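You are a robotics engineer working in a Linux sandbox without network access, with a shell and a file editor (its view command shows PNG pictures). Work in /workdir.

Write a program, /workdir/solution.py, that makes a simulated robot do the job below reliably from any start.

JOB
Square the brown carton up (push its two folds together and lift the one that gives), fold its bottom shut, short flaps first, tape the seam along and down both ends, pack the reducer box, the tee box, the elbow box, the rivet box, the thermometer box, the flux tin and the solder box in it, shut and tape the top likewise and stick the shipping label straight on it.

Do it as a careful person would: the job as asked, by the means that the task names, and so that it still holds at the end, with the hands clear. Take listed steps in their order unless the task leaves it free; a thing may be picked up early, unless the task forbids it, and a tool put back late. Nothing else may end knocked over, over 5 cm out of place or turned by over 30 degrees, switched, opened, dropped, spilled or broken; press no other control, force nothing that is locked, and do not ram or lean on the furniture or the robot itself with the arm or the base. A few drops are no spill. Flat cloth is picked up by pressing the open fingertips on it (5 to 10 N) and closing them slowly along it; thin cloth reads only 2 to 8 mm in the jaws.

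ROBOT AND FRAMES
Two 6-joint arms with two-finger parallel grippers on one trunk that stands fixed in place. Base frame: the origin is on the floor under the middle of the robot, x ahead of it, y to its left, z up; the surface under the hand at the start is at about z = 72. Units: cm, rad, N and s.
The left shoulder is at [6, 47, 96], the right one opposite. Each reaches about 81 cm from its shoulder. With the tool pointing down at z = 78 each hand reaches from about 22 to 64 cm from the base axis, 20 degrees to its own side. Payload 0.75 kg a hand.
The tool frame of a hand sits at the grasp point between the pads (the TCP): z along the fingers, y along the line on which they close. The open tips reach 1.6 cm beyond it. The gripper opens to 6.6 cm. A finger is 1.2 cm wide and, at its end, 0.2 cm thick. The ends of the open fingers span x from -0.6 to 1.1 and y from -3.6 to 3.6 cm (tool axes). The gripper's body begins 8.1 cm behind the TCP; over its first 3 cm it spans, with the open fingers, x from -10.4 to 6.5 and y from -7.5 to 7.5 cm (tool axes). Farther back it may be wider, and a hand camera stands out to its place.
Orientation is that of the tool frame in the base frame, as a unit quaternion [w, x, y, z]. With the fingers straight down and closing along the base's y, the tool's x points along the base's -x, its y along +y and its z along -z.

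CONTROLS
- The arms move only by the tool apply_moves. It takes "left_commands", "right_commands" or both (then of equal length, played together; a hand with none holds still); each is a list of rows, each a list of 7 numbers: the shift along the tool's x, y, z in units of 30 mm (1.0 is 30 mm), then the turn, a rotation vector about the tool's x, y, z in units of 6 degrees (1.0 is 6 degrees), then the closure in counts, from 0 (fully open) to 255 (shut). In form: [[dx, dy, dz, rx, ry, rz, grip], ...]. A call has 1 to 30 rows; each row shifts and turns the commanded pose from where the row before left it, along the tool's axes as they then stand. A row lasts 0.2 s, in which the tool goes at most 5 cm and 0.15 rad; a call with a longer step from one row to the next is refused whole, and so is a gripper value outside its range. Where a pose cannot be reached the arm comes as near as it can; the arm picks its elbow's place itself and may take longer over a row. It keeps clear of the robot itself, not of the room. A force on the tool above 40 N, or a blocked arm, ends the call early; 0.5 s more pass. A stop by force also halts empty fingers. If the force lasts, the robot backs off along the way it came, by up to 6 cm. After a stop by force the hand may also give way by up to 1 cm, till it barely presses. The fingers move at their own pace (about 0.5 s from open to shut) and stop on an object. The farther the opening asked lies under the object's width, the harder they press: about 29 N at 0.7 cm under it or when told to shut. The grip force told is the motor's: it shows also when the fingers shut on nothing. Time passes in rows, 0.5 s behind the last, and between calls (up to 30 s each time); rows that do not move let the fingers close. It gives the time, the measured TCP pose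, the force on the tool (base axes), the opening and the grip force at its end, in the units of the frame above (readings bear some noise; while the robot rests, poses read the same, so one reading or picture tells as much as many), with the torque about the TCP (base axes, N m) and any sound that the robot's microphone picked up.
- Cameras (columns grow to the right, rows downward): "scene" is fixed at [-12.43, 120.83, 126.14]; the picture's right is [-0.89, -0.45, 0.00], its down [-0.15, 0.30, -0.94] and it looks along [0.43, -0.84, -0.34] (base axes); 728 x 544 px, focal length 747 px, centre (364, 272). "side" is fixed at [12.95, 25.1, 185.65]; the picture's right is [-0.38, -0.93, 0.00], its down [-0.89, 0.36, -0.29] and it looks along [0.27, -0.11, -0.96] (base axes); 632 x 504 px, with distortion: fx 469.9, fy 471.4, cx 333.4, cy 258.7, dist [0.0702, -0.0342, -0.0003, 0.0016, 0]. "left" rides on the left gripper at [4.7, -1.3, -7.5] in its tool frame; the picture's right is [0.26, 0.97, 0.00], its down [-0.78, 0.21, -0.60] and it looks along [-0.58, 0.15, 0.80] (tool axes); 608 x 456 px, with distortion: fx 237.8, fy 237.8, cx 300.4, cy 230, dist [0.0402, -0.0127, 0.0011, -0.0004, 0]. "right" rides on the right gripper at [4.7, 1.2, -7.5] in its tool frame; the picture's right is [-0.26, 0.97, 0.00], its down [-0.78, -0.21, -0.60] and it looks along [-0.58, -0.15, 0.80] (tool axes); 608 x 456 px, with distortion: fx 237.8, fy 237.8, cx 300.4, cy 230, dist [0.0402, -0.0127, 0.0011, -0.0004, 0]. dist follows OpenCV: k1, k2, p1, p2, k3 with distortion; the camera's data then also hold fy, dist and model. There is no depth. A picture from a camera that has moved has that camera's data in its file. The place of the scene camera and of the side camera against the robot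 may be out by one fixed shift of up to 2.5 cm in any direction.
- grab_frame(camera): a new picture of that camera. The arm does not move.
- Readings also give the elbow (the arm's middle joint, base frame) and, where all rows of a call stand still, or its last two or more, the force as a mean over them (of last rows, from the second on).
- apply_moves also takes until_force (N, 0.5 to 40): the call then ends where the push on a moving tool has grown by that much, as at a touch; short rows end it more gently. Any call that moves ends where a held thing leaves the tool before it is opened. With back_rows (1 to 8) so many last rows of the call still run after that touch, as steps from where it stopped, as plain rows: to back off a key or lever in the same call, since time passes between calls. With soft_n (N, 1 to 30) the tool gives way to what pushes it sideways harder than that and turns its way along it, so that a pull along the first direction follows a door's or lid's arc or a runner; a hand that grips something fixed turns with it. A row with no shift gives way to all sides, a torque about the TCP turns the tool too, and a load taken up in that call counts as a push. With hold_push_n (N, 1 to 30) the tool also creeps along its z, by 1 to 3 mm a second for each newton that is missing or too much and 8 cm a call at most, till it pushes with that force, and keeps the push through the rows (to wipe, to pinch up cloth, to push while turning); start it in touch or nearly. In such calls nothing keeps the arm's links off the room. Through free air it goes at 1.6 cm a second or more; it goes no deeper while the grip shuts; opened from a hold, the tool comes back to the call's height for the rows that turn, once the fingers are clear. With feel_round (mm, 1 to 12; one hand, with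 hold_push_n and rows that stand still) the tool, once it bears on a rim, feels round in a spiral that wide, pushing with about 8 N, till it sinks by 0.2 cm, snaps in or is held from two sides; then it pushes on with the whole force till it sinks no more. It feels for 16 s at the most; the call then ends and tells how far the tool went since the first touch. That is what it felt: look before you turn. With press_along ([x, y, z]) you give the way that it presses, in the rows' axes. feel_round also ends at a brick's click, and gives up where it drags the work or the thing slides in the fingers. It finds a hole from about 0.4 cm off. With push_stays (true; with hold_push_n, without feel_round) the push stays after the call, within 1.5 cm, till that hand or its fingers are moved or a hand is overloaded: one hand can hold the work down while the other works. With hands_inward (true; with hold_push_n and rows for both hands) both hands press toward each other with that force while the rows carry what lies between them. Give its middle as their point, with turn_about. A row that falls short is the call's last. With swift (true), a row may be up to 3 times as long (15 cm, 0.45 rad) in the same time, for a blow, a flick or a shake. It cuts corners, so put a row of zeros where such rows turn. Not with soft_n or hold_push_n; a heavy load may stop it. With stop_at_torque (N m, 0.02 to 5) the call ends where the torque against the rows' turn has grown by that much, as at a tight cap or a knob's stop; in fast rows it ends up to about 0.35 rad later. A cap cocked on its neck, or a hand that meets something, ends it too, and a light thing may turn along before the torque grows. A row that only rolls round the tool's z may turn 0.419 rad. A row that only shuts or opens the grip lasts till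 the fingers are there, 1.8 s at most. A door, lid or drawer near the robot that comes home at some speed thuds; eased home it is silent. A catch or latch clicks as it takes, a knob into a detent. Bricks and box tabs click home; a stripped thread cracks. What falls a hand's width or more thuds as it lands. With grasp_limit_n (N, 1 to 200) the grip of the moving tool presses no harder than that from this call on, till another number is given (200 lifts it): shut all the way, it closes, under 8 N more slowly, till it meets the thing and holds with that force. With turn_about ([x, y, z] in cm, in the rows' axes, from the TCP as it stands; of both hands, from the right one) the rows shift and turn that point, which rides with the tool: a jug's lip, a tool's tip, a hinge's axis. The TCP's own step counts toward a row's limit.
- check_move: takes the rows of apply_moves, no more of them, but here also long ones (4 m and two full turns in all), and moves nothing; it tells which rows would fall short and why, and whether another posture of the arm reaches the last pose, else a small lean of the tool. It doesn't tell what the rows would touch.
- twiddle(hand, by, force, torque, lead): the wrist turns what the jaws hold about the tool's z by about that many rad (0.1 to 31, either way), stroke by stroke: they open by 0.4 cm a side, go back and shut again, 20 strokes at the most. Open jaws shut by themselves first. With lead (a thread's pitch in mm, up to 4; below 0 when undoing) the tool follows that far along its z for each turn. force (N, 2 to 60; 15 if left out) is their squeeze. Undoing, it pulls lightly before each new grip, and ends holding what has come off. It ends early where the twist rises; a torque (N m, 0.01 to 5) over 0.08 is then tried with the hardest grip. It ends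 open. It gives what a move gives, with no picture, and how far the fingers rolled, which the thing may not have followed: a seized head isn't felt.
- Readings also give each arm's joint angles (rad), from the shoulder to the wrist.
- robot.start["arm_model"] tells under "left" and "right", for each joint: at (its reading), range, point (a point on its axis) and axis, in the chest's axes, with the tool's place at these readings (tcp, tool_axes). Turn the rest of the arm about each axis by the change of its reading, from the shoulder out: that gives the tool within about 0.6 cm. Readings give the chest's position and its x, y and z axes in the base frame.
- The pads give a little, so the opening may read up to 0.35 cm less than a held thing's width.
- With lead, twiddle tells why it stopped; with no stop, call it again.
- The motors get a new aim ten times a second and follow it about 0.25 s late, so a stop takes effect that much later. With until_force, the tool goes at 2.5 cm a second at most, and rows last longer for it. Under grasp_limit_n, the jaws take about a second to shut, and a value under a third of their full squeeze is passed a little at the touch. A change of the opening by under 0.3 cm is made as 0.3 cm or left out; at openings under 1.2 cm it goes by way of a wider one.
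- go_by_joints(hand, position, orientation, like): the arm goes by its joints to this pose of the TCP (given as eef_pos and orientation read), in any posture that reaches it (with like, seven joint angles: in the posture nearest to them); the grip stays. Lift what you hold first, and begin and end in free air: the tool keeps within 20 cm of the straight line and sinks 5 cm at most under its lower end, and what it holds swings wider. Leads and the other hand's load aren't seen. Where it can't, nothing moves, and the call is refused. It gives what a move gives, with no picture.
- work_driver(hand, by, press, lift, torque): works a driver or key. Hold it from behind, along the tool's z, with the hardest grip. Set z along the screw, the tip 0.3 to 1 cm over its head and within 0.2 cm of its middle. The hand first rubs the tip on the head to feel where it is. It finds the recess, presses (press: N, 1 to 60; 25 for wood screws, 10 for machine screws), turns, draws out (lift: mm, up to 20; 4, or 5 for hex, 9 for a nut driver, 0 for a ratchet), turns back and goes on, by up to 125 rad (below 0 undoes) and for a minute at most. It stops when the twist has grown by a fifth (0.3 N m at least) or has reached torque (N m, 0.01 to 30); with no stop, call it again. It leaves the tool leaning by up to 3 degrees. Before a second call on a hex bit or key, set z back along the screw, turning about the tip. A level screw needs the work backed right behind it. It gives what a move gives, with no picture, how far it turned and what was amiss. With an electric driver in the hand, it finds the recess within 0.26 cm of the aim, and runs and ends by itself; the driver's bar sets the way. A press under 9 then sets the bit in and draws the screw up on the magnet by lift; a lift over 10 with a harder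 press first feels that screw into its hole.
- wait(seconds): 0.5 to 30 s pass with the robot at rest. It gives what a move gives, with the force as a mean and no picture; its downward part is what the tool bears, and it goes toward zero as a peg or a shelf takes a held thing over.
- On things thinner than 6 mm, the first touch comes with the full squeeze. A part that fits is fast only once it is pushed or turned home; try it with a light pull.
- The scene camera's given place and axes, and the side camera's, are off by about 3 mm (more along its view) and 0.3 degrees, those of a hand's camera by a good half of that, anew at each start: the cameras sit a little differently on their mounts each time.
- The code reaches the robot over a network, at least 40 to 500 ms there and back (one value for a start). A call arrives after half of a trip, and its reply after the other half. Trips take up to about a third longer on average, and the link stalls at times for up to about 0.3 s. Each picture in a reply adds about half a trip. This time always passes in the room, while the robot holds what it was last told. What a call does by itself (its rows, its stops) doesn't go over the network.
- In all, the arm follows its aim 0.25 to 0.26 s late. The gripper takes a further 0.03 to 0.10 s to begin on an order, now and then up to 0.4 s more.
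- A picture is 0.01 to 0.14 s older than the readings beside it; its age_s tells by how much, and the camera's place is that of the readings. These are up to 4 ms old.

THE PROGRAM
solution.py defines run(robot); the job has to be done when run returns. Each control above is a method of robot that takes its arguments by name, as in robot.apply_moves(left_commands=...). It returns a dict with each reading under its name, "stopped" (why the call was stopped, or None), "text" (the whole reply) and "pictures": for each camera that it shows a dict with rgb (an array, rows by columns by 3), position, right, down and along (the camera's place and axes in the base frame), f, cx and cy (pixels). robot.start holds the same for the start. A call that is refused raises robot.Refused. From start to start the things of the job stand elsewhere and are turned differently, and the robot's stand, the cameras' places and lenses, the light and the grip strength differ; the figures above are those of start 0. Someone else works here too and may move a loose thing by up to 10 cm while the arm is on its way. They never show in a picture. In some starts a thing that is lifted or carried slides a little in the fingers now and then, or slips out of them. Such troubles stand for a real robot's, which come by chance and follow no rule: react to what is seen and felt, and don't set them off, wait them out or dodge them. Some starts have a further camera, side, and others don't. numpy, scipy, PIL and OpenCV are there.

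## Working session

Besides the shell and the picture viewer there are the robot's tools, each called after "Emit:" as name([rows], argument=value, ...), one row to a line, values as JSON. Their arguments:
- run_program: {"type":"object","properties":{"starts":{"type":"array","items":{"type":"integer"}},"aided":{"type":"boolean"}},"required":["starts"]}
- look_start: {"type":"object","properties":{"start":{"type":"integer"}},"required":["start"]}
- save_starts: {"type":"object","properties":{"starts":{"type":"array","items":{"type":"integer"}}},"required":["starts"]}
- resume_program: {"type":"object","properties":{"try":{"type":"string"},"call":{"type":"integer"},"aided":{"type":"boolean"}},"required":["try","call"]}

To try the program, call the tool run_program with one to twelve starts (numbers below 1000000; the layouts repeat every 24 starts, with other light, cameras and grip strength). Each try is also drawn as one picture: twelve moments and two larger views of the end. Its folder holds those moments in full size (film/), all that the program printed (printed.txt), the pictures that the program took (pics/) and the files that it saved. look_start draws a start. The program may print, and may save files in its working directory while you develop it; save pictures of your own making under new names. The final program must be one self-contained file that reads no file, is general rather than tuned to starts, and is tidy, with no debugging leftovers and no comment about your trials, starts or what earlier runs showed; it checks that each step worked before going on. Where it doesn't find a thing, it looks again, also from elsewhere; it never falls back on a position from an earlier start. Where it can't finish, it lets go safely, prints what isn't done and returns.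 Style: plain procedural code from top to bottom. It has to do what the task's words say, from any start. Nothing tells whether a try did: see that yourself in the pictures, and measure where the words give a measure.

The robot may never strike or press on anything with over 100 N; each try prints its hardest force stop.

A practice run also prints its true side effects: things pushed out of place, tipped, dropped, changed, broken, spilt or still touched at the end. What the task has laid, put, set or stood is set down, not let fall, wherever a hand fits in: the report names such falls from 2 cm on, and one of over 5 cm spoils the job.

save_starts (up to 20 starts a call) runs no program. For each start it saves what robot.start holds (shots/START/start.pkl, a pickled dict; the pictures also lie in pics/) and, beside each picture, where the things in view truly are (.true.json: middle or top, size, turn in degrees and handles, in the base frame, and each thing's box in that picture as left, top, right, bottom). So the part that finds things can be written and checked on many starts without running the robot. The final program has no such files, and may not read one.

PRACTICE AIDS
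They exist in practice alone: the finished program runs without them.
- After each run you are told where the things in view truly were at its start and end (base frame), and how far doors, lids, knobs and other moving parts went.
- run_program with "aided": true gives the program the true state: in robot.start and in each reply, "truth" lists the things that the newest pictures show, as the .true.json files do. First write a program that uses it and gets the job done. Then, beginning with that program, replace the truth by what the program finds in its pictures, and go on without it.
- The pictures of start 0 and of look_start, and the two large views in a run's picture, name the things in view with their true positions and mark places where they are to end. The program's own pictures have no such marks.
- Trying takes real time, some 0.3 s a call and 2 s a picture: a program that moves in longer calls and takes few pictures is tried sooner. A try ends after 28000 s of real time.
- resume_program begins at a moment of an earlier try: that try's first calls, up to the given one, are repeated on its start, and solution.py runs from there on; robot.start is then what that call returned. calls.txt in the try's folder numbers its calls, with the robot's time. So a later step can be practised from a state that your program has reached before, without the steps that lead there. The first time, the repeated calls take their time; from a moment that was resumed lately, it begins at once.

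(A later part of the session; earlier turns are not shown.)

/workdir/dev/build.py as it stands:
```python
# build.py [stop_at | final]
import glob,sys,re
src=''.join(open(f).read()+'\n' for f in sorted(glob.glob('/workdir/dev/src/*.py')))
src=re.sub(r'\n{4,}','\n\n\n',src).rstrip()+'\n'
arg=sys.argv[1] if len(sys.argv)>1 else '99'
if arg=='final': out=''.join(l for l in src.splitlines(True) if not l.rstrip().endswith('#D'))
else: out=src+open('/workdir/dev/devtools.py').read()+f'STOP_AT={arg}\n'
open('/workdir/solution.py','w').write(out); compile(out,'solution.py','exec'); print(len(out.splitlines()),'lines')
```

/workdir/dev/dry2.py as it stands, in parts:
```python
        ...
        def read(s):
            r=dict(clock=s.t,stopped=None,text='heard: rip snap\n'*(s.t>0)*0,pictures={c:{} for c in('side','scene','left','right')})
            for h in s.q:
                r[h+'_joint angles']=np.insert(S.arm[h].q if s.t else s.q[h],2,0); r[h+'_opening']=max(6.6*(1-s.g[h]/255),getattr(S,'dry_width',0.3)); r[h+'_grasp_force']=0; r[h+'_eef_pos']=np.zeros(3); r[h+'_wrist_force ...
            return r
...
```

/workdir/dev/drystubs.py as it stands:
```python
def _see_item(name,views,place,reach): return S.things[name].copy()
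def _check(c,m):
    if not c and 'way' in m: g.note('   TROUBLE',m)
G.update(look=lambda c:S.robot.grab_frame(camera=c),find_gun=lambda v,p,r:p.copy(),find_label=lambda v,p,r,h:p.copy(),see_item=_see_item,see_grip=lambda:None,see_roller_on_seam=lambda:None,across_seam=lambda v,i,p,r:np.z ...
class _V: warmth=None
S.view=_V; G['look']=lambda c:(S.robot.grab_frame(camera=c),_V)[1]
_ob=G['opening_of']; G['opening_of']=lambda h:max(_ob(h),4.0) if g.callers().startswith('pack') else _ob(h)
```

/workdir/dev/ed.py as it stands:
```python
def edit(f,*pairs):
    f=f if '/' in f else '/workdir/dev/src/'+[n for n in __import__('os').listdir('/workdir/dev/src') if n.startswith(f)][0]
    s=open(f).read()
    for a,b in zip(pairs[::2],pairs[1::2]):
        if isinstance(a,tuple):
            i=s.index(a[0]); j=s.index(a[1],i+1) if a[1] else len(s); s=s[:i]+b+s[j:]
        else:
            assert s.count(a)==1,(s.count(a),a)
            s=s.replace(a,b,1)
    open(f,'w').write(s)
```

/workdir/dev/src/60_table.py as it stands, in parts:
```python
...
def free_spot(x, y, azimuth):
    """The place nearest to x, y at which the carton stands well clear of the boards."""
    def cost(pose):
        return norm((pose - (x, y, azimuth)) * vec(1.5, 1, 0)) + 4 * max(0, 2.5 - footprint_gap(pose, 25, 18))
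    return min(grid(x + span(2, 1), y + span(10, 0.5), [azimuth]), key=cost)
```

```bash
cd /workdir; cat dev/src/80*.py dev/src/85*.py dev/src/90*.py
```

```text
# ---------------------------------------------------------------- taping

Grip = namedtuple("Grip", "p R")  # the place and axes of the tape gun in the tool's axes
GRIP_AT, GRIP_AXES = vec(-5.8, -1.8, -0.4), np.diag([1.0, -1, -1])
PLAIN_GRIP = Grip(-GRIP_AXES @ GRIP_AT, GRIP_AXES)
GUN_LOAD = [np.sort([GRIP_AXES @ (corner - GRIP_AT) for corner in part], 0) for part in GUN_PARTS]
HANDLE_HULL = (grid([-14.95, -2.15], [-2.45, -1.15], [-1.4, 1.4])[:, None]
               + [0.45 * unit(v) for v in grid(*[(-1, 0, 1)] * 3) if v.any()]).reshape(-1, 3)


def holding_gun(origin, axes, weight=4, force=NO_FORCE):
    """The right hand's aim that brings the gun to a pose, with a force at its roller."""
    R = axes @ S.grip.R.T
    p = origin - R @ S.grip.p
    torque = np.cross(origin + axes @ ROLLER - p, force)
    torque += 0.6 * R[:, 2] * (torque @ R[:, 2]) + np.cross(origin + axes[:, 0] - p, weight * Z)
    return Aim(p, R, 0, np.r_[force + weight * Z, torque / 100])


def rolled_over(pose, swing, share, up=0):
    """The gun on its way from its side onto its roller, which stays on the board so that the gun can't droop."""
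    late = max(0, share - 0.12) / 0.88
    axes = turn(Z, pose[2] + swing * late) @ turn(Y, 40 * late) @ turn(X, 90 * share)
    corner = axes @ (ROLLER - 2.9 * Z)
    origin = placed(ROLLER + 3 * min(1, late / 0.35) * Y, pose) - corner + (BOARD + 1.15 * norm(axes[2, :2]) + up) * Z
    aim = holding_gun(origin, axes, 4 if up else 2.5)
    return aim._replace(push=aim.push * (1, 1, 1, 0, 0, 0))


def at_roller(x, z, pitch, forward=0, upward=0, y=0):
    """The gun's roller at a place along the seam, with its handle raised by the pitch."""
    along = -X * cos(pitch) - Z * sin(pitch)
    axes = np.column_stack([along, np.cross(Y, along), Y])
    return on_carton(holding_gun(vec(x, y, z) - axes @ ROLLER, axes, force=vec(forward, 0, upward)))


def roller_place():
    hand = measured("right")
    return in_carton(hand.p + hand.R @ (S.grip.p + S.grip.R @ ROLLER))


def see_grip():
    """Finds from the outline of its red handle how the gun sits in the fingers."""
    view, hand = look("right"), measured("right")
    red = np.clip((-0.04 - view.green) / 0.1, 0, 1) * (view.light > 3) - 0.5

    def grip(x):
        R = turn(Y, x[0]) @ turn(Z, x[1]) @ GRIP_AXES
        return Grip(vec(x[2], 0, x[3]) - R @ GRIP_AT, R)

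    def handle(x):
        return silhouette(view, hand.p + (grip(x).p + HANDLE_HULL @ grip(x).R.T) @ hand.R.T)

    x = climb(lambda x: (handle(x) * red).sum() - 20 * norm(x / vec(20, 2, 1, 1)) ** 2, np.zeros(4), vec(-6, 2, 0.6, 0.6))
    check(np.average(red, weights=handle(x)) > 0.25, "the tape gun is not in the hand")
    S.grip = grip(x)
    compare_grip(x)  #D


def across_seam(view, image, places, reach):
    """The image along lines across the seam, in steps of 1 mm; each place is an x and a z in the carton's axes."""
    top = on_carton(Aim(0 * Z, np.eye(3)))
    points = np.array([vec(x, 0, z) + np.outer(span(reach, 0.1), Y) for x, z in places])
    return np.nan_to_num(sample(image, project(view, top.p + points @ top.R.T)))


def see_roller_on_seam():
    """Sights along the seam with the left hand's camera, and corrects the roller's place across it."""
    view, roller = look("left"), roller_place()
    light = np.median(across_seam(view, view.light, [(x, CARD) for x in np.arange(-11, -6, 0.4)], 2.4), 0)
    seam = span(2, 0.1)[np.argmax(np.minimum(light[:-8], light[8:]) - light[4:-4])]
    _, warmth, green = S.wood["left"]
    orange = np.float32((view.warmth > warmth + 0.2) & (view.green < green + 0.18))
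    strip = across_seam(view, orange, [(roller[0] + 1, roller[2] + dz) for dz in (0, 0.3, 0.6)], 6).mean(0)
    match = np.convolve(strip - 0.5, np.ones(49), "valid")
    middle = span(3.6, 0.1)[match > match.max() - 1].mean()
    note("   sight seam", round(seam, 1), "roller", round(middle, 1), "model", roller, "match", round(match.max()), round(strip.sum()))  #D
    if match.max() > 15:
        S.grip = S.grip._replace(p=S.grip.p + np.clip(middle - seam - roller[1], -1.5, 1.5) * S.grip.R[:, 2])


def take_gun():
    """Takes the tape gun by its handle and stands it up. Returns where it lay and how it was swung."""
    def way(pose, swing):
        grasp = rolled_over(pose, swing, 0)
        grasp = Aim(grasp.p, turn(heading(pose[2]), 11) @ grasp.R, 5.5)
        return ([backed(grasp, 10), backed(grasp, 4), grasp] + [rolled_over(pose, swing, share) for share in np.linspace(0.15, 0.85, 7)]
                + [rolled_over(pose, swing, 1, up) for up in (3, 10)] + [at_roller(-21, 3, 85)])

    def merit(pose, swing):
        aims = way(pose, swing) + [at_roller(-13.5, -3, 100), at_roller(11, 1.3, 85), at_roller(13.5, -3, 30)]
        blocks = blocks_of(["label feeder"]) + carton_blocks(S.carton, S.flaps)
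        free = room(hand_points("right", 2.2, GUN_LOAD), aims[3:-4], blocks).min()
        return min(ease("right", aims), 0.15) + 0.1 * min(free, 2) - 0.001 * abs(swing + 30)

    S.grip = PLAIN_GRIP
    for _ in range(3):
        pose = S.things["tape gun"]
        swing = max(range(-50, 11, 10), key=lambda swing: merit(pose, swing))
        note("   swing", swing, round(merit(pose, swing), 2))  #D
        travel("right", *way(pose, swing), at_roller(-13.5, -3, 100), at_roller(11, 1.3, 85), at_roller(13.5, -3, 30))
        seen = find_gun(overview() + [look("right")], pose, 14)
        check(seen is not None, "the tape gun is not to be seen")
        S.things["tape gun"] = seen
        compare_gun(seen)  #D
        if norm((seen - pose) * vec(1, 1, 0.2)) < 1.5:
            break
    aims = way(seen, swing)
    move(free=True, right=aims[1])
    move(step=1.5, right=aims[2])
    settle("right")
    set_fingers("right", 0)
    check(1.7 < opening_of("right") < 2.6, "the fingers have missed the tape gun's handle")
    S.gun_home = S.things.pop("tape gun"), swing
    S.arm["right"].load = GUN_LOAD
    move(step=2, spin=0.1, right=aims[3:-1])
    move(step=3, spin=0.1, right=aims[-1])


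def put_gun_back():
    pose, swing = S.gun_home
    move(step=3, spin=0.1, right=at_roller(-21, 7, 85))
    see_grip()
    move(step=3, spin=0.1, right=[rolled_over(pose, swing, 1, 12), rolled_over(pose, swing, 0.85, 3)])
    move(step=2, spin=0.1, right=[rolled_over(pose, swing, share) for share in np.linspace(0.85, 0.13, 7)])
    move(rest=3, right=Aim(*aimed("right")[:2], 4.5))
    S.arm["right"].load = []
    move(right=backed(aimed("right"), 12))
    S.things["tape gun"] = pose


def on_both_flaps(height, force=0):
    return on_carton(tips_at(vec(7.5, 0, height), leaning(180, 25), OPEN, -force * Z))


def beside_seam(height, force=0):
    return on_carton(corner_at(vec(-3, -5.8, height), leaning(120, 30), 3, -force * Z))


def roll(loose, *way, step=0.5, rest=0):
    """Takes the roller along a way; `loose` marks the axes in which nothing holds it, so that its error is corrected."""
    dx, dy, dz = S.lead
    move(step=step, rest=rest, right=[at_roller(x + dx, z + dz, *more, y=dy) for x, z, *more in way])
    place = roller_place()
    S.lead = S.lead + 0.8 * np.clip(vec(way[-1][0], 0, way[-1][1]) - place, -1.5, 1.5) * loose
    note("   roller", way[-1], place, "lead", S.lead); true_roller()  #D
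    return place


def press_tape_on(x, z, pitch, forces):
    """Presses the roller on an end wall, harder and harder, till the tape is heard to take."""
    S.heard.clear()
    for force in forces:
        for height in (z, z + 1.2):
            if "rip" not in S.heard:
                roll(Y, (x, height, pitch, force), rest=1)


def start_tape():
    """Starts the tape on the far end wall and brings it up over the edge."""
    S.lead = np.zeros(3)
    roll(X + Y + Z, (-15.5, 2.5, 100), step=2)
    see_grip()
    see_roller_on_seam()
    roll(Y + Z, (-15.5, 2.5, 100), (-15.5, -3, 100), step=1.5)
    S.heard.clear()
    roll(Y + Z, (-13.5, -3, 100), (-13.5, -3, 100, 7), rest=2)
    if "rip" not in S.heard:
        press_tape_on(-13.5, -3, 100, (8.5, 10))
    roll(Y + Z, (-13.5, -1.5, 100, 7))
    roll(Y + Z, (-13.5, 0, 100, 7))
    place = roll(Y + Z, (-13.3, 1, 97, 5), (-12.6, 1.9, 92, 2))
    for _ in range(3):
        if place[2] < 1.5:
            place = roll(Y + Z, (-12.6, 1.9, 92, 2))
    see_grip()
    roll(X + Y + Z, (-11.8, 2.3, 87))
    see_roller_on_seam()
    for _ in range(3):
        if norm(roll(X + Y + Z, (-11.8, 2.3, 87))[:2] - (-11.8, 0)) < 0.4:
            break


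def finish_tape():
    """Takes the tape down the near end wall and cuts it."""
    roll(Y, (11.3, 1.35, 65, 2, -12))
    S.lead[0] = 0
    roll(Y, (13, 1.2, 48, 2, -6), (14, 0.3, 40, 0, -3), (13.8, -0.8, 34, 0, -2))
    roll(Y + Z, (13.5, -1.5, 30, -6, -1))
    press_tape_on(13.5, -2, 30, (-8, -10, -12, -14))
    S.heard.clear()
    for pitch in (36, 44, 52):
        if "snap" not in S.heard:
            roll(Y, (13.5, -3, pitch, -6))
    roll(Y, (16, -3, 60), (16, 5, 85), step=1.5)


def run_tape():
    """Holds the long flaps shut with the left hand and runs the gun along the seam."""
    travel("left", on_both_flaps(8), on_both_flaps(0), beside_seam(3))
    see_carton()
    move(free=True, left=on_both_flaps(7))
    move(step=1, left=[on_both_flaps(5.3), on_both_flaps(3, 8), on_both_flaps(0.7, 16), on_both_flaps(0.6, 20)])
    check(tips_of("left")[2] < 1.5, "the long flaps do not close")
    see_carton(90, 90, 90, 90)
    start_tape()
    roll(Y, (-11.3, 1.35, 85, 1, -13))
    for x in (-7, -3):
        roll(X + Y, (x, 1.35, 85, 2, -13), step=0.7)
    move(step=1.5, left=[on_both_flaps(0.6), on_both_flaps(5), on_carton(tips_at(vec(9, -11, 5), leaning(150, 25)))])
    for x in (3, 9.5):
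        roll(X + Y, (x, 1.35, 85, 2, -13), step=1)
    move(step=2.5, free=True, left=beside_seam(4))
    move(step=1, left=[beside_seam(0.2), beside_seam(0.2, 15)])
    finish_tape()
    move(left=[beside_seam(0.2), beside_seam(5), shifted(beside_seam(5), vec(0, 22, 8))])
    move(step=3, right=at_roller(5, 6, 85))


def seam_is_taped():
    """Whether tape is seen all along the seam and down both ends."""
    def orange(view, places):
        warmth = across_seam(view, view.warmth, places, 6.5)
        return np.median(warmth[:, 52:79], 1) - np.median(np.c_[warmth[:, :22], warmth[:, -22:]], 1)

    travel("right", on_carton(Aim(vec(-22, 7, 2), leaning(-35, 20), OPEN)))
    travel("left", on_carton(Aim(vec(22, -7, 4), leaning(145, 20), OPEN)))
    see_carton(90, 90, 90, 90)
    seam = orange(S.view, [(x, CARD) for x in span(10.5, 3.5)])
    tails = [orange(look(hand), [(-MIRROR[hand] * (HALF_LENGTH + CARD), z) for z in (-1.5, -2.5)]) for hand in HANDS]
    note("   TAPE", np.round(100 * seam), np.round(100 * np.array(tails)).ravel(), [k for k in DEV.fresh if "tape" in k])  #D
    return min(seam.min(), np.min(tails)) > 0.15


def tape_seam():
    take_gun()
    run_tape()
    put_gun_back()
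    seam_is_taped()

# ---------------------------------------------------------------- packing

# Each item's place along the carton, its row, and the side from which it is slid up to a wall or neighbour.
SLOTS = {"reducer box": (-8.2, -1, 1), "tee box": (8.3, -1, -1), "elbow box": (0.1, -1, 0), "rivet box": (-9.2, 1, 1),
         "thermometer box": (8.1, 1, -1), "flux tin": (-4.2, 1, 1), "solder box": (1.2, 1, 0)}
FLOOR = 2 * CARD - 2 * HALF_HEIGHT - CARD


def tip_onto_side():
    tip_over(HALF_TURNED, [0] * 4, free_spot(43, 2, 90), {"left": (4.5, -1), "right": (4.5, -1)})


def tip_upright():
    tip_over(UPRIGHT, [0] * 4, free_spot(37, 3, 90), {"left": (2.5, 0), "right": (2.5, 0)})


def spread_long_flaps():
    """Bends the long flaps outward to make room for the hand."""
    def push(hand, angle, away=0, up=0):
        out = MIRROR[hand] * Y
        normal = out * cos(angle) - Z * sin(angle)
        point = HALF_WIDTH * out + 6.5 * (Z * cos(angle) + out * sin(angle)) + up * Z
        point -= (away + 0.6 + 0.7 * max(0, 1 - angle / 20)) * normal
        R = turn(Y, -22 * MIRROR[hand]) @ leaning(90 * MIRROR[hand], 0)
        return on_carton(tips_at(point, R, 0, 5 * normal * min(1, angle / 8) * (away == 0)))

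    for hand in HANDS:
        travel(hand, push(hand, 0, 1.2, 5), push(hand, 0), push(hand, 32))
    see_carton()
    move(step=2, **{hand: push(hand, 0, 1.2) for hand in HANDS})
    move(step=1, **{hand: [push(hand, angle) for angle in (0, 8, 20, 32)] for hand in HANDS})
    move(step=1.5, **{hand: [push(hand, 10, 1), push(hand, 10, 1, 7)] for hand in HANDS})
    S.flaps = [0, 0, -10, -10]
    park("right")


def packing_way(name, pose, facing, quarter, sideways):
    """Aims for grasping an item, lifting it, and lowering it into its slot with the hand leaning over the middle."""
    _, _, width, height = ITEMS[name]
    x, row, approach = SLOTS[name]
    pitch = np.interp(facing * x, (-8, -4, 0, 4, 8), (-24, -5, 12, 22, 32))
    azimuth = pose[2] + 90 * quarter
    R = leaning(azimuth, np.clip(pitch, -22, 27))
    middle = vec(pose[0], pose[1], BOARD + height / 2)
    grasp = tips_at(middle + (height / 2 - 1.1) * Z + 0.9 * R[:, 2], R, min(OPEN, width + 2))
    held = (middle - grasp.p) @ R
    grasp = tips_at(backed(grasp, -1.6).p, turn(heading(azimuth), sideways) @ R, grasp.opening)
    lowering = []
    for up, share, short in ((21, 0.3, 3), (14, 0.6, 2.2), (9, 0.9, 1.6), (4, 1, 1.2), (1, 1, 1), (0.4, 1, 0), (0, 1, 0)):
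        R = turn(X, 20 * row * share) @ leaning(90 - 90 * facing, pitch * (share if x > 0 else 1))
        place = vec(x + short * approach, 3.8 * row * share, FLOOR + up + height / 2 * cos(20) + width / 2 * sin(20))
        lowering.append(on_carton(Aim(place - R @ held, R)))
    return grasp, lowering, held


def plan_packing(name, pose):
    """The way to take an item that suits the arm's joints and keeps the hand clear."""
    blocks = surroundings([name, "order board"])[1:] + carton_blocks(S.carton, S.flaps)

    def merit(choice):
        grasp, lowering, _ = packing_way(name, pose, *choice)
        margin, path = max(joint_paths("left", [grasp, shifted(grasp, 21 * Z)] + lowering[:3:2] + lowering[-1:]), key=lambda way: way[0])
        free = room(hand_points("left", grasp.opening), [grasp, backed(grasp, 4), shifted(grasp, 12 * Z), lowering[-1]], blocks)
        return (2 * min(margin, 0.3) + 0.3 * min(path[:, 2].min(), 1.2) - 0.05 * effort("left", path[0])
                + 0.5 * min(free[:3].min(), 1.2) + 0.2 * min(free[3], 1) - 0.02 * abs(choice[2]))

    length, width = ITEMS[name][1:3]
    quarters = (0, 2) if length - width > 1 else (0, 1, 2, 3)
    choice = max(itertools.product((1, -1), quarters, (0, 12, -12)), key=merit)
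    note("   plan", name, choice, round(merit(choice), 2))  #D
    return choice


def see_item(name, views, place, reach):
    pose = find_item(name, views, place, reach)
    check(pose is not None, f"the {name} is not to be seen")
    compare_item(name, pose)  #D
    S.things[name] = pose
    return pose


def pack(name):
    pose = S.things[name] if name in S.things else see_item(name, overview(), S.things["order board"], 25)
    for _ in range(3):
        choice = plan_packing(name, pose)
        grasp, lowering, _ = packing_way(name, pose, *choice)
        travel("left", shifted(grasp, 9 * Z), grasp, shifted(grasp, 21 * Z), *lowering)
        seen = see_item(name, [look("left")], pose, 12)
        seen[2] = pose[2] + (name != "flux tin") * wrap(seen[2] - pose[2], 90 if name == "solder box" else 180)
        astray, pose = norm((seen - pose) * vec(1, 1, 0.1)), seen
        if astray < 2:
            break
    see_carton()
    grasp, lowering, held = packing_way(name, pose, *choice)
    move(free=True, left=shifted(grasp, 3.5 * Z))
    move(step=1.5, left=grasp)
    set_fingers("left", 0)
    length, width, height = ITEMS[name][1:]
    check(width - 0.6 < opening_of("left") < width + 0.7, f"the fingers have missed the {name}")
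    del S.things[name]
    move(free=True, left=[shifted(grasp, 21 * Z)._replace(opening=0), lowering[0]])
    move(step=1.8, left=lowering[1:-3])
    move(step=0.8, left=lowering[-3:])
    set_fingers("left", opening_of("left") + 1.5)
    move(step=2.5, left=lowering[-4::-1])
    compare_packed(name)  #D

# ---------------------------------------------------------------- the label

LABEL_PINCH, LABEL_PLACE = vec(-4.2, 1, 0), vec(0, 4, CARD)


def pinching_label(azimuth):
    """The axes of a hand that pinches a corner of a label whose length runs toward the azimuth."""
    return turn(Z, azimuth) @ turn(Y, 15) @ leaning(-30, 90, 90)


def stick_label():
    """Draws the label from its feeder, lays it on the near flap beside the seam and presses it on."""
    def at_label(pose, back, up, opening=None):
        return tips_at(placed(LABEL_PINCH + vec(-back, 0, LABEL_LIES + 0.2 + up), pose), pinching_label(pose[2]), opening)

    def lay(forward, up, opening=None):
        return on_carton(tips_at(LABEL_PLACE + LABEL_PINCH + vec(forward, 0, up), pinching_label(0), opening))

    def dab(x, up, force=0):
        return on_carton(tips_at(LABEL_PLACE + vec(x, 0, up), leaning(180, 20), 4, -force * Z))

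    pose = S.things["label feeder"]
    for _ in range(3):
        travel("right", at_label(pose, 5, 9, 2.5), at_label(pose, 0, 0), at_label(pose, 10, 14), lay(1.3, 10), lay(0, 1.3))
        seen = find_label(overview(), pose, 14, LABEL_LIES)
        check(seen is not None, "the label is not to be seen")
        astray, pose = norm(seen[:2] - pose[:2]), seen
        S.things["label feeder"] = pose
        if astray < 1.5:
            break
    move(step=2, free=True, right=at_label(pose, 5, 0))
    settle("right")
    move(step=1, right=at_label(pose, 0, 0))
    set_fingers("right", 0)
    move(step=1.5, right=[at_label(pose, 3, 2), at_label(pose, 10, 6)])
    move(step=3, free=True, right=[at_label(pose, 10, 14), lay(1.3, 10)])
    see_carton()
    peek("right")  #D
    move(step=2, free=True, right=lay(1.3, 6.5))
    settle("right")
    peek("right", "side", "scene"); true_label()  #D
    move(step=0.6, right=[lay(1.3, 5), lay(0.6, 3), lay(0.1, 1.4)])
    travel("left", dab(1, 7), dab(2, 0), dab(-5, 0))
    move(free=True, left=dab(1, 2))
    move(step=0.7, left=[dab(1, 0), dab(1, 0, 10)])
    move(rest=2, right=lay(0, 1.2, 1))
    move(step=0.8, right=[backed(lay(0, 1.2), 3), shifted(backed(lay(0, 1.2), 6), 3 * Z)])
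    park("right")
    places = (1, -2, -4.8, 4.8)
    for last, x in zip(places, places[1:]):
        move(step=1.2, left=[dab(last, 0), dab(last, 2), dab(x, 2), dab(x, 0), dab(x, 0, 10)])
    move(left=[dab(x, 0), dab(x, 8)])
    park("left")
    peek("side", "scene"); true_label()  #D
```

```bash
cd /workdir/dev; python3 - <<'E'
exec(open('ed.py').read())
edit('85','free_spot(37, 3, 90)','free_spot(37, 5, 90)','(-9.2, 1, 1)','(-9.0, 1, 1)')
E
python3 build.py; export OMP_NUM_THREADS=1; timeout 300 python3 dry2.py 2 8 | cut -c1-160 | head -40
```

```text
2082 lines
== 2 time 874 cpu 12
  CLEAR square_up:1236 left reducer box 0.2
  CLEAR square_up:1237 left reducer box 0.2
  CLEAR lift:1227 left reducer box 0.2
  CLEAR lift:1227 left reducer box 0.2
  CLEAR lift:1227 left reducer box 0.0
  HOP lock_square:1303 left
  HOP carry_round:1356 right
  HOP fold_short_flaps:1445 right
  HOP fold_short_flaps:1451 left
  STRETCH fold_near_flap:1515 right 0.23
  MARGIN right 0.11 [0.5 0.6 1.5 -2.9 -1 0.4] [0.1 0.3 1.3 -2.9 -1.5 -1.8] [1.6 0.9 1.7 0.9 -0.4 1.1]
  HOP take_gun:1625 right
  HOP seam_is_taped:1750 right
  HOP carry_round:1356 left
  HOP carry_round:1356 right
  CLEAR carry_round:1358 left fixed 0.0
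  CLEAR carry_round:1359 left fixed 0.0
  HOP spread_long_flaps:1793 left
  HOP spread_long_flaps:1793 right
  MARGIN right 0.11 [0.5 0.6 1.5 -2.9 -1 0.4] [0.1 0.4 1.3 -2.9 -1.5 -1.6] [1.6 0.9 1.8 0.8 -0.6 0.8]
  HOP take_gun:1625 right
  HOP park:1057 right
== 8 time 861 cpu 12
  HOP lock_square:1303 left
  HOP carry_round:1356 right
  HOP fold_short_flaps:1445 right
  HOP fold_short_flaps:1451 left
  HOP take_gun:1625 right
  HOP carry_round:1356 left
  CLEAR carry_round:1358 left fixed 0.0
  CLEAR carry_round:1359 left fixed 0.0
  HOP spread_long_flaps:1793 left
  HOP spread_long_flaps:1793 right
  HOP take_gun:1625 right
  HOP park:1057 right
```

Emit:
run_program(starts=[8,16,2,15], aided=true)

```text
start 8: the program ran to its end; ended at 185 s after 80 calls; force stops 0; side effects: none; picture: runs/070_start8/film.png
truly, at the start (base frame, cm): brown carton middle [45.4, 2.7, 72.2], turned -90.0 degrees; reducer box middle [32.1, 45.3, 75.2], turned 9.0 degrees; brown carton inside top [41.0, 2.7, 80.8], turned -90.0 degrees; tee box middle [42.4, 46.7, 74.8], turned 4.0 degrees; elbow box middle [33.1, 37.6, 74.6], turned 8.0 degrees; rivet box middle [43.5, 39.0, 74.5], turned 11.0 degrees; thermometer box middle [34.2, 29.9, 74.7], turned 5.0 degrees; flux tin middle [44.5, 31.2, 74.6], turned 7.0 degrees; solder box middle [35.2, 22.1, 75.0], turned 10.0 degrees; shipping label middle [54.9, -49.4, 80.7], turned -80.0 degrees; brown carton front bottom flap middle [36.1, 2.7, 72.2], turned to 0.0 degrees (shut 90.0, open 0.0); brown carton left bottom flap middle [36.4, 6.2, 72.9], turned to 0.0 degrees (shut 90.0, open 0.0); brown carton back bottom flap middle [36.1, -14.3, 73.2], turned to 0.0 degrees (shut 90.0, open 0.0); brown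 carton left wall middle [45.4, 6.2, 72.9], turned to 2.0 degrees (shut 90.0, open 0.0); order board middle [38.8, 34.4, 72.6], turned 7.0 degrees; brown carton back wall middle [45.5, -14.3, 73.2], turned to 178.0 degrees (shut 90.0, open 0.0)
truly, at the end (base frame, cm): brown carton middle [39.6, 0.3, 72.2], turned -80.0 degrees; reducer box middle [32.1, 45.3, 75.2], turned 9.0 degrees; brown carton inside top [35.2, -0.4, 80.8], turned -80.0 degrees; tee box middle [42.4, 46.7, 74.8], turned 4.0 degrees; elbow box middle [33.1, 37.6, 74.6], turned 8.0 degrees; rivet box middle [43.5, 39.0, 74.5], turned 11.0 degrees; thermometer box middle [34.2, 29.9, 74.7], turned 5.0 degrees; flux tin middle [44.5, 31.2, 74.6], turned 7.0 degrees; solder box middle [35.2, 22.1, 75.0], turned 10.0 degrees; shipping label middle [54.9, -49.4, 80.7], turned -80.0 degrees; brown carton back wall middle [42.2, -15.2, 78.8], turned to 158.5 degrees (shut 90.0, open 0.0); brown carton back top flap middle [51.5, -13.7, 78.8], turned to 0.0 degrees (shut 90.0, open 0.0); brown carton left bottom flap middle [30.0, 2.9, 75.6], turned to 0.6 degrees (shut 90.0, open 0.0); brown carton left wall middle [38.9, 4.5, 75.7], turned to 21.5 degrees (shut 90.0, open 0.0); brown carton front bottom flap middle [30.3, -1.2, 72.2], turned to 0.5 degrees (shut 90.0, open 0.0); brown carton back bottom flap middle [33.0, -16.8, 78.8], turned to 0.0 degrees (shut 90.0, open 0.0)
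truly, parts that move: brown carton front bottom flap turns from 90 (shut) to 0 (open) degrees: 0 at the start, -0.5 to 0.7 on the way, 0.5 at the end; brown carton left bottom flap turns from 90 (shut) to 0 (open) degrees: 0 at the start, 0 to 1 on the way, 0.6 at the end; brown carton back bottom flap turns from 90 (shut) to 0 (open) degrees: 0 at the start, 0 to 0 on the way, 0 at the end; brown carton left wall turns from 90 (shut) to 0 (open) degrees: 2 at the start, 2 to 92 on the way, 21.5 at the end; brown carton back wall turns from 90 (shut) to 0 (open) degrees: 178 at the start, 88 to 178 on the way, 158.5 at the end; brown carton back top flap turns from 90 (shut) to 0 (open) degrees: 0 at the start, 0 to 0 on the way, 0 at the end; brown carton right bottom flap turns from 90 (shut) to 0 (open) degrees: -0 at the start, -0 to -0 on the way, -0 at the end; brown carton right wall turns from 90 (shut) to 0 (open) degrees: 2 at the start, 2 to 92 on the way, 21.5 at the end
Could not fold the far bottom flap: the fingers have missed the far flap

start 16: the program ran to its end; ended at 192 s after 93 calls; force stops 0; side effects: carton left bottom is still touched; picture: runs/070_start16/film.png
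truly, at the start (base frame, cm): brown carton middle [42.2, 13.8, 72.2], turned -87.0 degrees; reducer box middle [55.7, 44.0, 75.2], turned -88.0 degrees; brown carton inside top [37.7, 13.6, 80.8], turned -87.0 degrees; tee box middle [55.8, 33.6, 74.8], turned -93.0 degrees; elbow box middle [47.9, 43.9, 74.6], turned -89.0 degrees; rivet box middle [48.0, 33.5, 74.5], turned -86.0 degrees; thermometer box middle [40.1, 43.8, 74.7], turned -92.0 degrees; flux tin middle [40.2, 33.4, 74.6], turned -90.0 degrees; solder box middle [32.3, 43.8, 75.0], turned -87.0 degrees; shipping label middle [52.8, -39.1, 80.7], turned -95.0 degrees; brown carton back bottom flap middle [33.8, -3.7, 73.2], turned to 0.0 degrees (shut 90.0, open 0.0); brown carton front bottom flap middle [32.8, 13.3, 72.2], turned to 0.0 degrees (shut 90.0, open 0.0); brown carton back wall middle [43.1, -3.1, 73.2], turned to 178.0 degrees (shut 90.0, open 0.0); order board middle [44.0, 38.7, 72.6], turned -90.0 degrees; brown carton left bottom flap middle [33.0, 16.8, 72.9], turned to 0.0 degrees (shut 90.0, open 0.0); brown carton left wall middle [42.0, 17.3, 72.9], turned to 2.0 degrees (shut 90.0, open 0.0)
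truly, at the end (base frame, cm): brown carton middle [29.1, 0.5, 85.7], turned -103.0 degrees; reducer box middle [55.7, 44.0, 75.2], turned -88.0 degrees; brown carton inside top [37.6, -1.4, 90.1], turned -103.0 degrees; tee box middle [55.8, 33.6, 74.8], turned -93.0 degrees; elbow box middle [47.9, 43.9, 74.6], turned -89.0 degrees; rivet box middle [48.0, 33.5, 74.5], turned -86.0 degrees; thermometer box middle [40.1, 43.8, 74.7], turned -92.0 degrees; flux tin middle [40.2, 33.4, 74.6], turned -90.0 degrees; solder box middle [32.3, 43.8, 75.0], turned -87.0 degrees; shipping label middle [52.8, -39.1, 80.7], turned -95.0 degrees; brown carton left bottom flap middle [39.1, 6.1, 89.8], turned to 97.0 degrees (shut 90.0, open 0.0); brown carton left wall middle [40.2, 10.2, 85.6], turned to 87.8 degrees (shut 90.0, open 0.0); brown carton back bottom flap middle [44.3, -3.5, 94.7], turned to 22.5 degrees (shut 90.0, open 0.0); brown carton front bottom flap middle [29.0, 0.6, 95.0], turned to -1.3 degrees (shut 90.0, open 0.0); brown carton right bottom flap middle [36.0, -9.4, 90.5], turned to 88.2 degrees (shut 90.0, open 0.0); brown carton back wall middle [45.9, -3.9, 85.7], turned to 92.2 degrees (shut 90.0, open 0.0)
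truly, parts that move: brown carton back bottom flap turns from 90 (shut) to 0 (open) degrees: 0 at the start, -1 to 50.2 on the way, 22.5 at the end; brown carton front bottom flap turns from 90 (shut) to 0 (open) degrees: 0 at the start, -1.5 to 0.1 on the way, -1.3 at the end; brown carton back wall turns from 90 (shut) to 0 (open) degrees: 178 at the start, 90.8 to 178 on the way, 92.2 at the end; brown carton left bottom flap turns from 90 (shut) to 0 (open) degrees: 0 at the start, 0 to 105.3 on the way, 97 at the end; brown carton left wall turns from 90 (shut) to 0 (open) degrees: 2 at the start, 2 to 91.3 on the way, 87.8 at the end; brown carton left top flap turns from 90 (shut) to 0 (open) degrees: 0 at the start, -0.2 to 0 on the way, -0.2 at the end; brown carton front top flap turns from 90 (shut) to 0 (open) degrees: 0 at the start, 0 to 0 on the way, 0 at the end; brown carton right bottom flap turns from 90 (shut) to 0 (open) degrees: -0 at the start, -0 to 123 on the way, 88.2 at the end
Could not turn the carton for the bottom seam: the far flap is not folded

start 2: the program ran to its end; ended at 174 s after 81 calls; force stops 0; side effects: none; picture: runs/070_start2/film.png
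truly, at the start (base frame, cm): brown carton middle [49.9, 16.2, 72.2], turned -95.0 degrees; reducer box middle [34.9, 38.4, 75.2], turned 94.0 degrees; brown carton inside top [45.5, 16.5, 80.8], turned -95.0 degrees; tee box middle [34.5, 48.7, 74.8], turned 89.0 degrees; elbow box middle [42.7, 38.6, 74.6], turned 93.0 degrees; rivet box middle [42.3, 49.0, 74.5], turned 96.0 degrees; thermometer box middle [50.5, 38.9, 74.7], turned 90.0 degrees; flux tin middle [50.1, 49.3, 74.6], turned 92.0 degrees; solder box middle [58.3, 39.2, 75.0], turned 95.0 degrees; shipping label middle [61.6, -34.2, 80.7], turned -91.0 degrees; brown carton back bottom flap middle [39.2, 0.0, 73.2], turned to 0.0 degrees (shut 90.0, open 0.0); brown carton back wall middle [48.6, -0.8, 73.2], turned to 178.0 degrees (shut 90.0, open 0.0); brown carton front bottom flap middle [40.6, 16.9, 72.2], turned to 0.0 degrees (shut 90.0, open 0.0); brown carton left bottom flap middle [41.3, 20.4, 72.9], turned to 0.0 degrees (shut 90.0, open 0.0); order board middle [46.4, 44.0, 72.6], turned 92.0 degrees; brown carton left wall middle [50.2, 19.7, 72.9], turned to 2.0 degrees (shut 90.0, open 0.0)
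truly, at the end (base frame, cm): brown carton middle [43.6, 13.4, 72.2], turned -75.0 degrees; reducer box middle [34.9, 38.4, 75.2], turned 94.0 degrees; brown carton inside top [39.3, 12.2, 80.8], turned -75.0 degrees; tee box middle [34.5, 48.7, 74.8], turned 89.0 degrees; elbow box middle [42.7, 38.6, 74.6], turned 93.0 degrees; rivet box middle [42.3, 49.0, 74.5], turned 96.0 degrees; thermometer box middle [50.5, 38.9, 74.7], turned 90.0 degrees; flux tin middle [50.1, 49.3, 74.6], turned 92.0 degrees; solder box middle [58.3, 39.2, 75.0], turned 95.0 degrees; shipping label middle [61.6, -34.2, 80.7], turned -91.0 degrees; brown carton left wall middle [42.6, 17.2, 75.1], turned to 17.3 degrees (shut 90.0, open 0.0); brown carton back bottom flap middle [38.9, -4.8, 77.6], turned to 0.6 degrees (shut 90.0, open 0.0); brown carton left bottom flap middle [33.9, 14.8, 75.0], turned to 0.7 degrees (shut 90.0, open 0.0); brown carton right bottom flap middle [40.3, -8.5, 74.7], turned to -0.1 degrees (shut 90.0, open 0.0); brown carton left top flap middle [51.3, 19.6, 75.1], turned to -0.4 degrees (shut 90.0, open 0.0); brown carton back wall middle [47.9, -2.3, 77.6], turned to 162.7 degrees (shut 90.0, open 0.0)
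truly, parts that move: brown carton back bottom flap turns from 90 (shut) to 0 (open) degrees: 0 at the start, 0 to 1.3 on the way, 0.6 at the end; brown carton back wall turns from 90 (shut) to 0 (open) degrees: 178 at the start, 88.5 to 178 on the way, 162.7 at the end; brown carton front bottom flap turns from 90 (shut) to 0 (open) degrees: 0 at the start, -0.5 to 0.2 on the way, 0.2 at the end; brown carton left bottom flap turns from 90 (shut) to 0 (open) degrees: 0 at the start, 0 to 0.7 on the way, 0.7 at the end; brown carton left wall turns from 90 (shut) to 0 (open) degrees: 2 at the start, 2 to 91.5 on the way, 17.3 at the end; brown carton left top flap turns from 90 (shut) to 0 (open) degrees: 0 at the start, -0.4 to 0 on the way, -0.4 at the end; brown carton right bottom flap turns from 90 (shut) to 0 (open) degrees: -0 at the start, -0.1 to -0 on the way, -0.1 at the end; brown carton right wall turns from 90 (shut) to 0 (open) degrees: 2 at the start, 2 to 91.5 on the way, 17.3 at the end
Could not stand it on its top: the carton does not tip over

start 15: the program ran to its end; ended at 844 s after 405 calls; force stops 0; side effects: none; picture: runs/070_start15/film.png
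truly, at the start (base frame, cm): brown carton middle [45.1, 7.8, 72.2], turned -88.0 degrees; reducer box middle [39.8, 29.0, 75.2], turned 103.0 degrees; brown carton inside top [40.6, 7.7, 80.8], turned -88.0 degrees; tee box middle [37.7, 39.2, 74.8], turned 98.0 degrees; elbow box middle [47.4, 30.5, 74.6], turned 102.0 degrees; rivet box middle [45.4, 40.7, 74.5], turned 105.0 degrees; thermometer box middle [55.1, 32.1, 74.7], turned 99.0 degrees; flux tin middle [53.0, 42.3, 74.6], turned 101.0 degrees; solder box middle [62.7, 33.6, 75.0], turned 104.0 degrees; shipping label middle [54.9, -43.6, 80.7], turned -94.0 degrees; order board middle [50.2, 36.4, 72.6], turned 101.0 degrees; brown carton back bottom flap middle [36.2, -9.4, 73.2], turned to 0.0 degrees (shut 90.0, open 0.0); brown carton front bottom flap middle [35.7, 7.6, 72.2], turned to 0.0 degrees (shut 90.0, open 0.0); brown carton left bottom flap middle [36.0, 11.1, 72.9], turned to 0.0 degrees (shut 90.0, open 0.0); brown carton back wall middle [45.6, -9.2, 73.2], turned to 178.0 degrees (shut 90.0, open 0.0); brown carton left wall middle [45.0, 11.3, 72.9], turned to 2.0 degrees (shut 90.0, open 0.0)
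truly, at the end (base frame, cm): brown carton middle [44.6, 9.8, 77.2], turned -34.0 degrees; shipping label middle [37.4, -1.3, 82.5], turned 57.0 degrees; tape board middle [48.5, -36.1, 72.6], turned -94.0 degrees; order board middle [50.2, 36.4, 72.6], turned 101.0 degrees; red tape gun middle [47.5, -27.1, 76.1], turned -4.0 degrees; label feeder middle [57.5, -43.8, 76.9], turned -94.0 degrees; brown carton left top flap middle [33.6, 6.9, 81.9], turned to 90.0 degrees (shut 90.0, open 0.0); brown carton left wall middle [29.9, 9.2, 77.2], turned to 87.8 degrees (shut 90.0, open 0.0); brown carton front top flap middle [42.2, 6.2, 82.3], turned to 90.2 degrees (shut 90.0, open 0.0)
truly, parts that move: brown carton back bottom flap turns from 90 (shut) to 0 (open) degrees: 0 at the start, -3.8 to 90.3 on the way, 90 at the end; brown carton front bottom flap turns from 90 (shut) to 0 (open) degrees: 0 at the start, -1.4 to 90.3 on the way, 90 at the end; brown carton left bottom flap turns from 90 (shut) to 0 (open) degrees: 0 at the start, 0 to 106.9 on the way, 89.7 at the end; brown carton back wall turns from 90 (shut) to 0 (open) degrees: 178 at the start, 88 to 178 on the way, 92.2 at the end; brown carton left wall turns from 90 (shut) to 0 (open) degrees: 2 at the start, 2 to 92 on the way, 87.8 at the end; brown carton right bottom flap turns from 90 (shut) to 0 (open) degrees: -0 at the start, -0 to 118.7 on the way, 89.7 at the end; brown carton right wall turns from 90 (shut) to 0 (open) degrees: 2 at the start, 2 to 92 on the way, 87.8 at the end; brown carton left top flap turns from 90 (shut) to 0 (open) degrees: 0 at the start, -0.2 to 110.3 on the way, 90 at the end
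```

View /workdir/runs/070_start15/film.png

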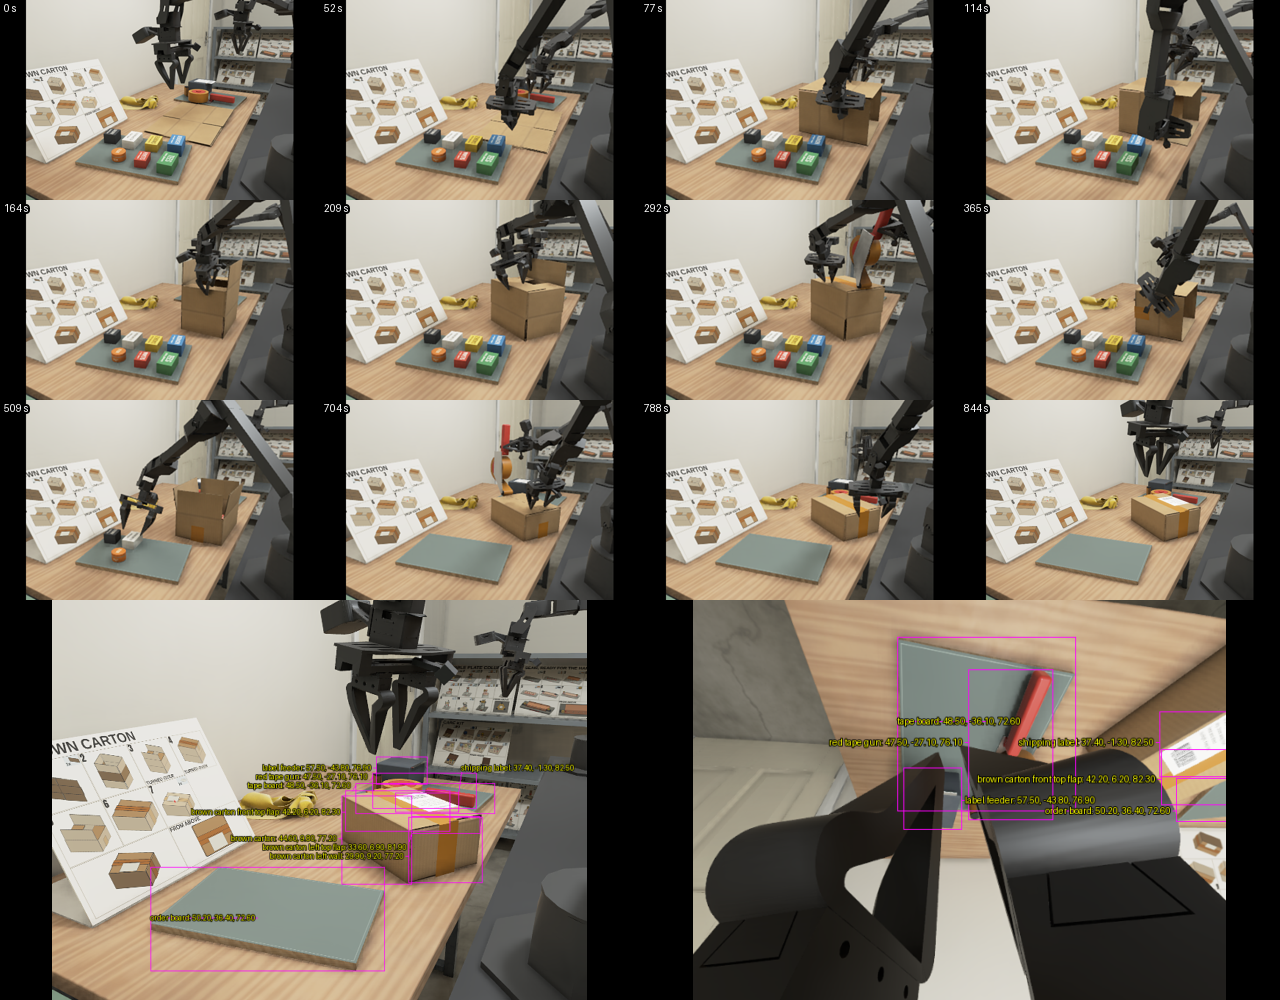

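```bash
cd /workdir; ls runs/070_start15; grep -vE "^\[" runs/070_start15/log.txt | sed -E 's/array//g' | grep -vE "^roller|^TRUE|^overshoot" | cut -c1-210
```

```text
calls.txt
ck
film
film.png
log.txt
pics
printed.txt
solution.py
v
CHECKPOINT 0 look over the table call 0 cpu 0
found carton [43.5 -1 -87 ] 0.49
found order board [48.5 35.5 102 ] 0.73
found tape board [47 -36 -94] 0.54
calibrated 0.31 [44.9 -0.4 -88.5 50 36.9 101.5 48.3 -36.3 -94.3] [-0.9 0.8 -1.2 1.4 2.6 -0.2] [2.6 0.5 -0.2 -6.7 -0.1 2.9] [0.8 0.1 1.8]
found gun [48.7 -27.2 -4.4] 0.85 0.59
found label [54.8 -43.8 -4.7] 0.8 0.59
found reducer box [39.5 29.3 103.2] 0.6 0.66
found tee box [37.4 39.5 98.4] 0.73 0.69
found elbow box [47.2 30.9 102.8] 0.57 0.56
found rivet box [45.1 41.2 105.6] 0.75 0.71
found thermometer box [54.8 32.5 99.6] 0.87 0.57
found flux tin [52.7 42.7 78 ] 0.62 0.77
found solder box [60.5 33.5 106 ] 0.48 0.32
CHECKPOINT 1 square the carton up call 16 cpu 11
squaring [44.9 -0.4 -88.5] [8.3 10.2 7.7] best [39 2.1 -86 ] 0.46
found carton [39.5 2 -87 ] 0.45
found order board [50 36.5 102 ] 0.5
found tape board [48.5 -36 -94 ] 0.33
squaring [39.5 2.1 -86.2] [0.2 2.3 12 ] best [39.5 2.1 -86.2] 0.24
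felt {'left': -0.03777775044136433, 'right': -0.045920738187120946}
CHECKPOINT 2 lock it square call 37 cpu 15
lock angle 103
CHECKPOINT 3 stand it on its top call 52 cpu 16
slant left (50, 45) 0.43
slant right (54, 45) 0.45
tipped? 0.4 0.52
CHECKPOINT 4 fold the short bottom flaps call 61 cpu 18
CHECKPOINT 5 fold the far bottom flap call 74 cpu 19
CHECKPOINT 6 turn the carton for the bottom seam call 87 cpu 19
CHECKPOINT 7 fold the near bottom flap call 95 cpu 23
CHECKPOINT 8 take the gun for the bottom seam call 104 cpu 23
swing -40 0.34
found gun [48.8 -27.2 -4 ] 0.81 0.56
gun err [-0.2 0.1 0 ]
CHECKPOINT 9 tape the bottom seam call 114 cpu 24
sight seam 0.0 roller 0.4 model [-14.6 0.6 2 ] match 9 33
sight seam 0.0 roller 0.8 model [-11.6 0.3 2 ] match 24 49
CHECKPOINT 10 put the gun back after the bottom seam call 150 cpu 26
CLEAR put_gun_back:1649 right label feeder 0.2
CHECKPOINT 11 check the bottom seam call 156 cpu 26
TAPE [10 -1 -8 -10 -8 -1 9] [90 88 60 63] ['red tape gun']
CHECKPOINT 12 tip the carton onto its side call 158 cpu 26
slant left (50, 35) 0.19
slant right (50, 45) 0.41
CLEAR carry_round:1358 left fixed 0.0
CLEAR carry_round:1359 left fixed 0.0
tipped? 0.62 1.07
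CHECKPOINT 13 stand it on its bottom call 171 cpu 28
slant left (50, 45) 0.43
slant right (54, 45) 0.45
tipped? 0.39 0.44
CHECKPOINT 14 spread the flaps call 180 cpu 29
CHECKPOINT 15 pack the reducer box call 192 cpu 30
plan reducer box (1, 0, 0) 1.54
found reducer box [39.5 28.9 103.2] 0.61 0.78
item err reducer box [-0.3 -0.1 0.2]
PACKED [('reducer', ([-8 , -4.5, -7.7]), 1, 0)]
CHECKPOINT 16 pack the tee box call 203 cpu 31
plan tee box (-1, 2, 0) 1.43
found tee box [37.6 39.2 98.4] 0.78 0.87
item err tee box [-0.1 -0 0.4]
PACKED [('reducer', ([-8.2, -4.6, -7.7]), 1, 0), ('tee', ([8.2, -4.5, -8.1]), -2, 0)]
CHECKPOINT 17 pack the elbow box call 215 cpu 32
plan elbow box (-1, 2, 0) 1.58
found elbow box [47.2 30.7 102.4] 0.75 0.78
item err elbow box [-0.2 0.2 0.4]
PACKED [('reducer', ([-8.3, -4.6, -7.7]), 1, 0), ('tee', ([8.1, -4.5, -8.1]), -2, 0), ('elbow', ([0.3, -4.3, -8.5]), 1, 3)]
CHECKPOINT 18 pack the rivet box call 227 cpu 33
plan rivet box (-1, 2, 0) 1.29
found rivet box [45.1 40.9 105.2] 0.69 0.79
item err rivet box [-0.3 0.2 0.2]
PACKED [('tee', ([8.2, -4.5, -8.1]), -1, 0), ('elbow', ([0.4, -4.4, -8.5]), 1, 3), ('rivet', ([-9.2, 3.4, -8.4]), 1, 0)]
CHECKPOINT 19 pack the thermometer box call 239 cpu 34
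plan thermometer box (-1, 2, 12) 0.63
found thermometer box [54.7 32.3 100 ] 0.76 0.75
item err thermometer box [-0.4 0.2 1 ]
CLEAR pack:1861 left order board 0.1
CLEAR pack:1861 left solder box 0.1
PACKED [('elbow', ([0.5, -4.2, -8.5]), -1, 3), ('rivet', ([-8.9, 3.8, -8.4]), -1, 0), ('thermometer', ([7.9, 4.1, -8.2]), 0, 0)]
CHECKPOINT 20 pack the flux tin call 251 cpu 35
plan flux tin (1, 3, 0) 1.48
found flux tin [52.6 42.6 12 ] 0.7 0.92
item err flux tin [-0.4 0.3 -89 ]
PACKED [('rivet', ([-9.2, 3.6, -8.4]), 0, 0), ('thermometer', ([7.6, 4.1, -8.2]), 1, 0), ('flux', ([-3.4, 4.3, -8.4]), -65, 7)]
CHECKPOINT 21 pack the solder box call 263 cpu 36
plan solder box (-1, 3, 0) 1.45
found solder box [62.2 33.9 104.4] 0.57 0.59
item err solder box [-0.5 0.3 0.4]
CLEAR pack:1866 left fixed -3.9
PACKED [('thermometer', ([7.6, 4.2, -8.2]), 1, 0), ('flux', ([-3.4, 4.4, -8.4]), -63, 7), ('solder', ([1.1, 4 , -8.1]), -90, 5)]
CHECKPOINT 22 fold the short top flaps call 275 cpu 37
CHECKPOINT 23 fold the far top flap call 286 cpu 38
CHECKPOINT 24 turn the carton for the top seam call 298 cpu 38
CHECKPOINT 25 fold the near top flap call 306 cpu 41
CHECKPOINT 26 take the gun for the top seam call 315 cpu 42
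swing -30 0.34
found gun [48.2 -27 -4 ] 0.82 0.56
gun err [-0.3 0.1 1 ]
CHECKPOINT 27 tape the top seam call 325 cpu 43
sight seam 0.3 roller 0.1 model [-14.9 -0.1 2.8] match 6 31
sight seam 0.3 roller 0.5 model [-11.5 0.4 2.1] match 22 47
CHECKPOINT 28 put the gun back after the top seam call 364 cpu 45
CLEAR put_gun_back:1648 right label feeder -0.7
CLEAR put_gun_back:1649 right label feeder -0.8
CHECKPOINT 29 check the top seam call 370 cpu 45
TAPE [9 -1 -8 -9 -6 0 9] [83 77 59 56] ['red tape gun']
CHECKPOINT 30 stick the label on call 372 cpu 45
found label [54.8 -43.9 -4.3] 0.81 0.59
LABEL [0.9 4.3 4.9] yaw 1.0 tilt 30
LABEL [-0.1 4.4 0.1] yaw 1.0 tilt 0
CHECKPOINT 31 end call 403 cpu 46
```

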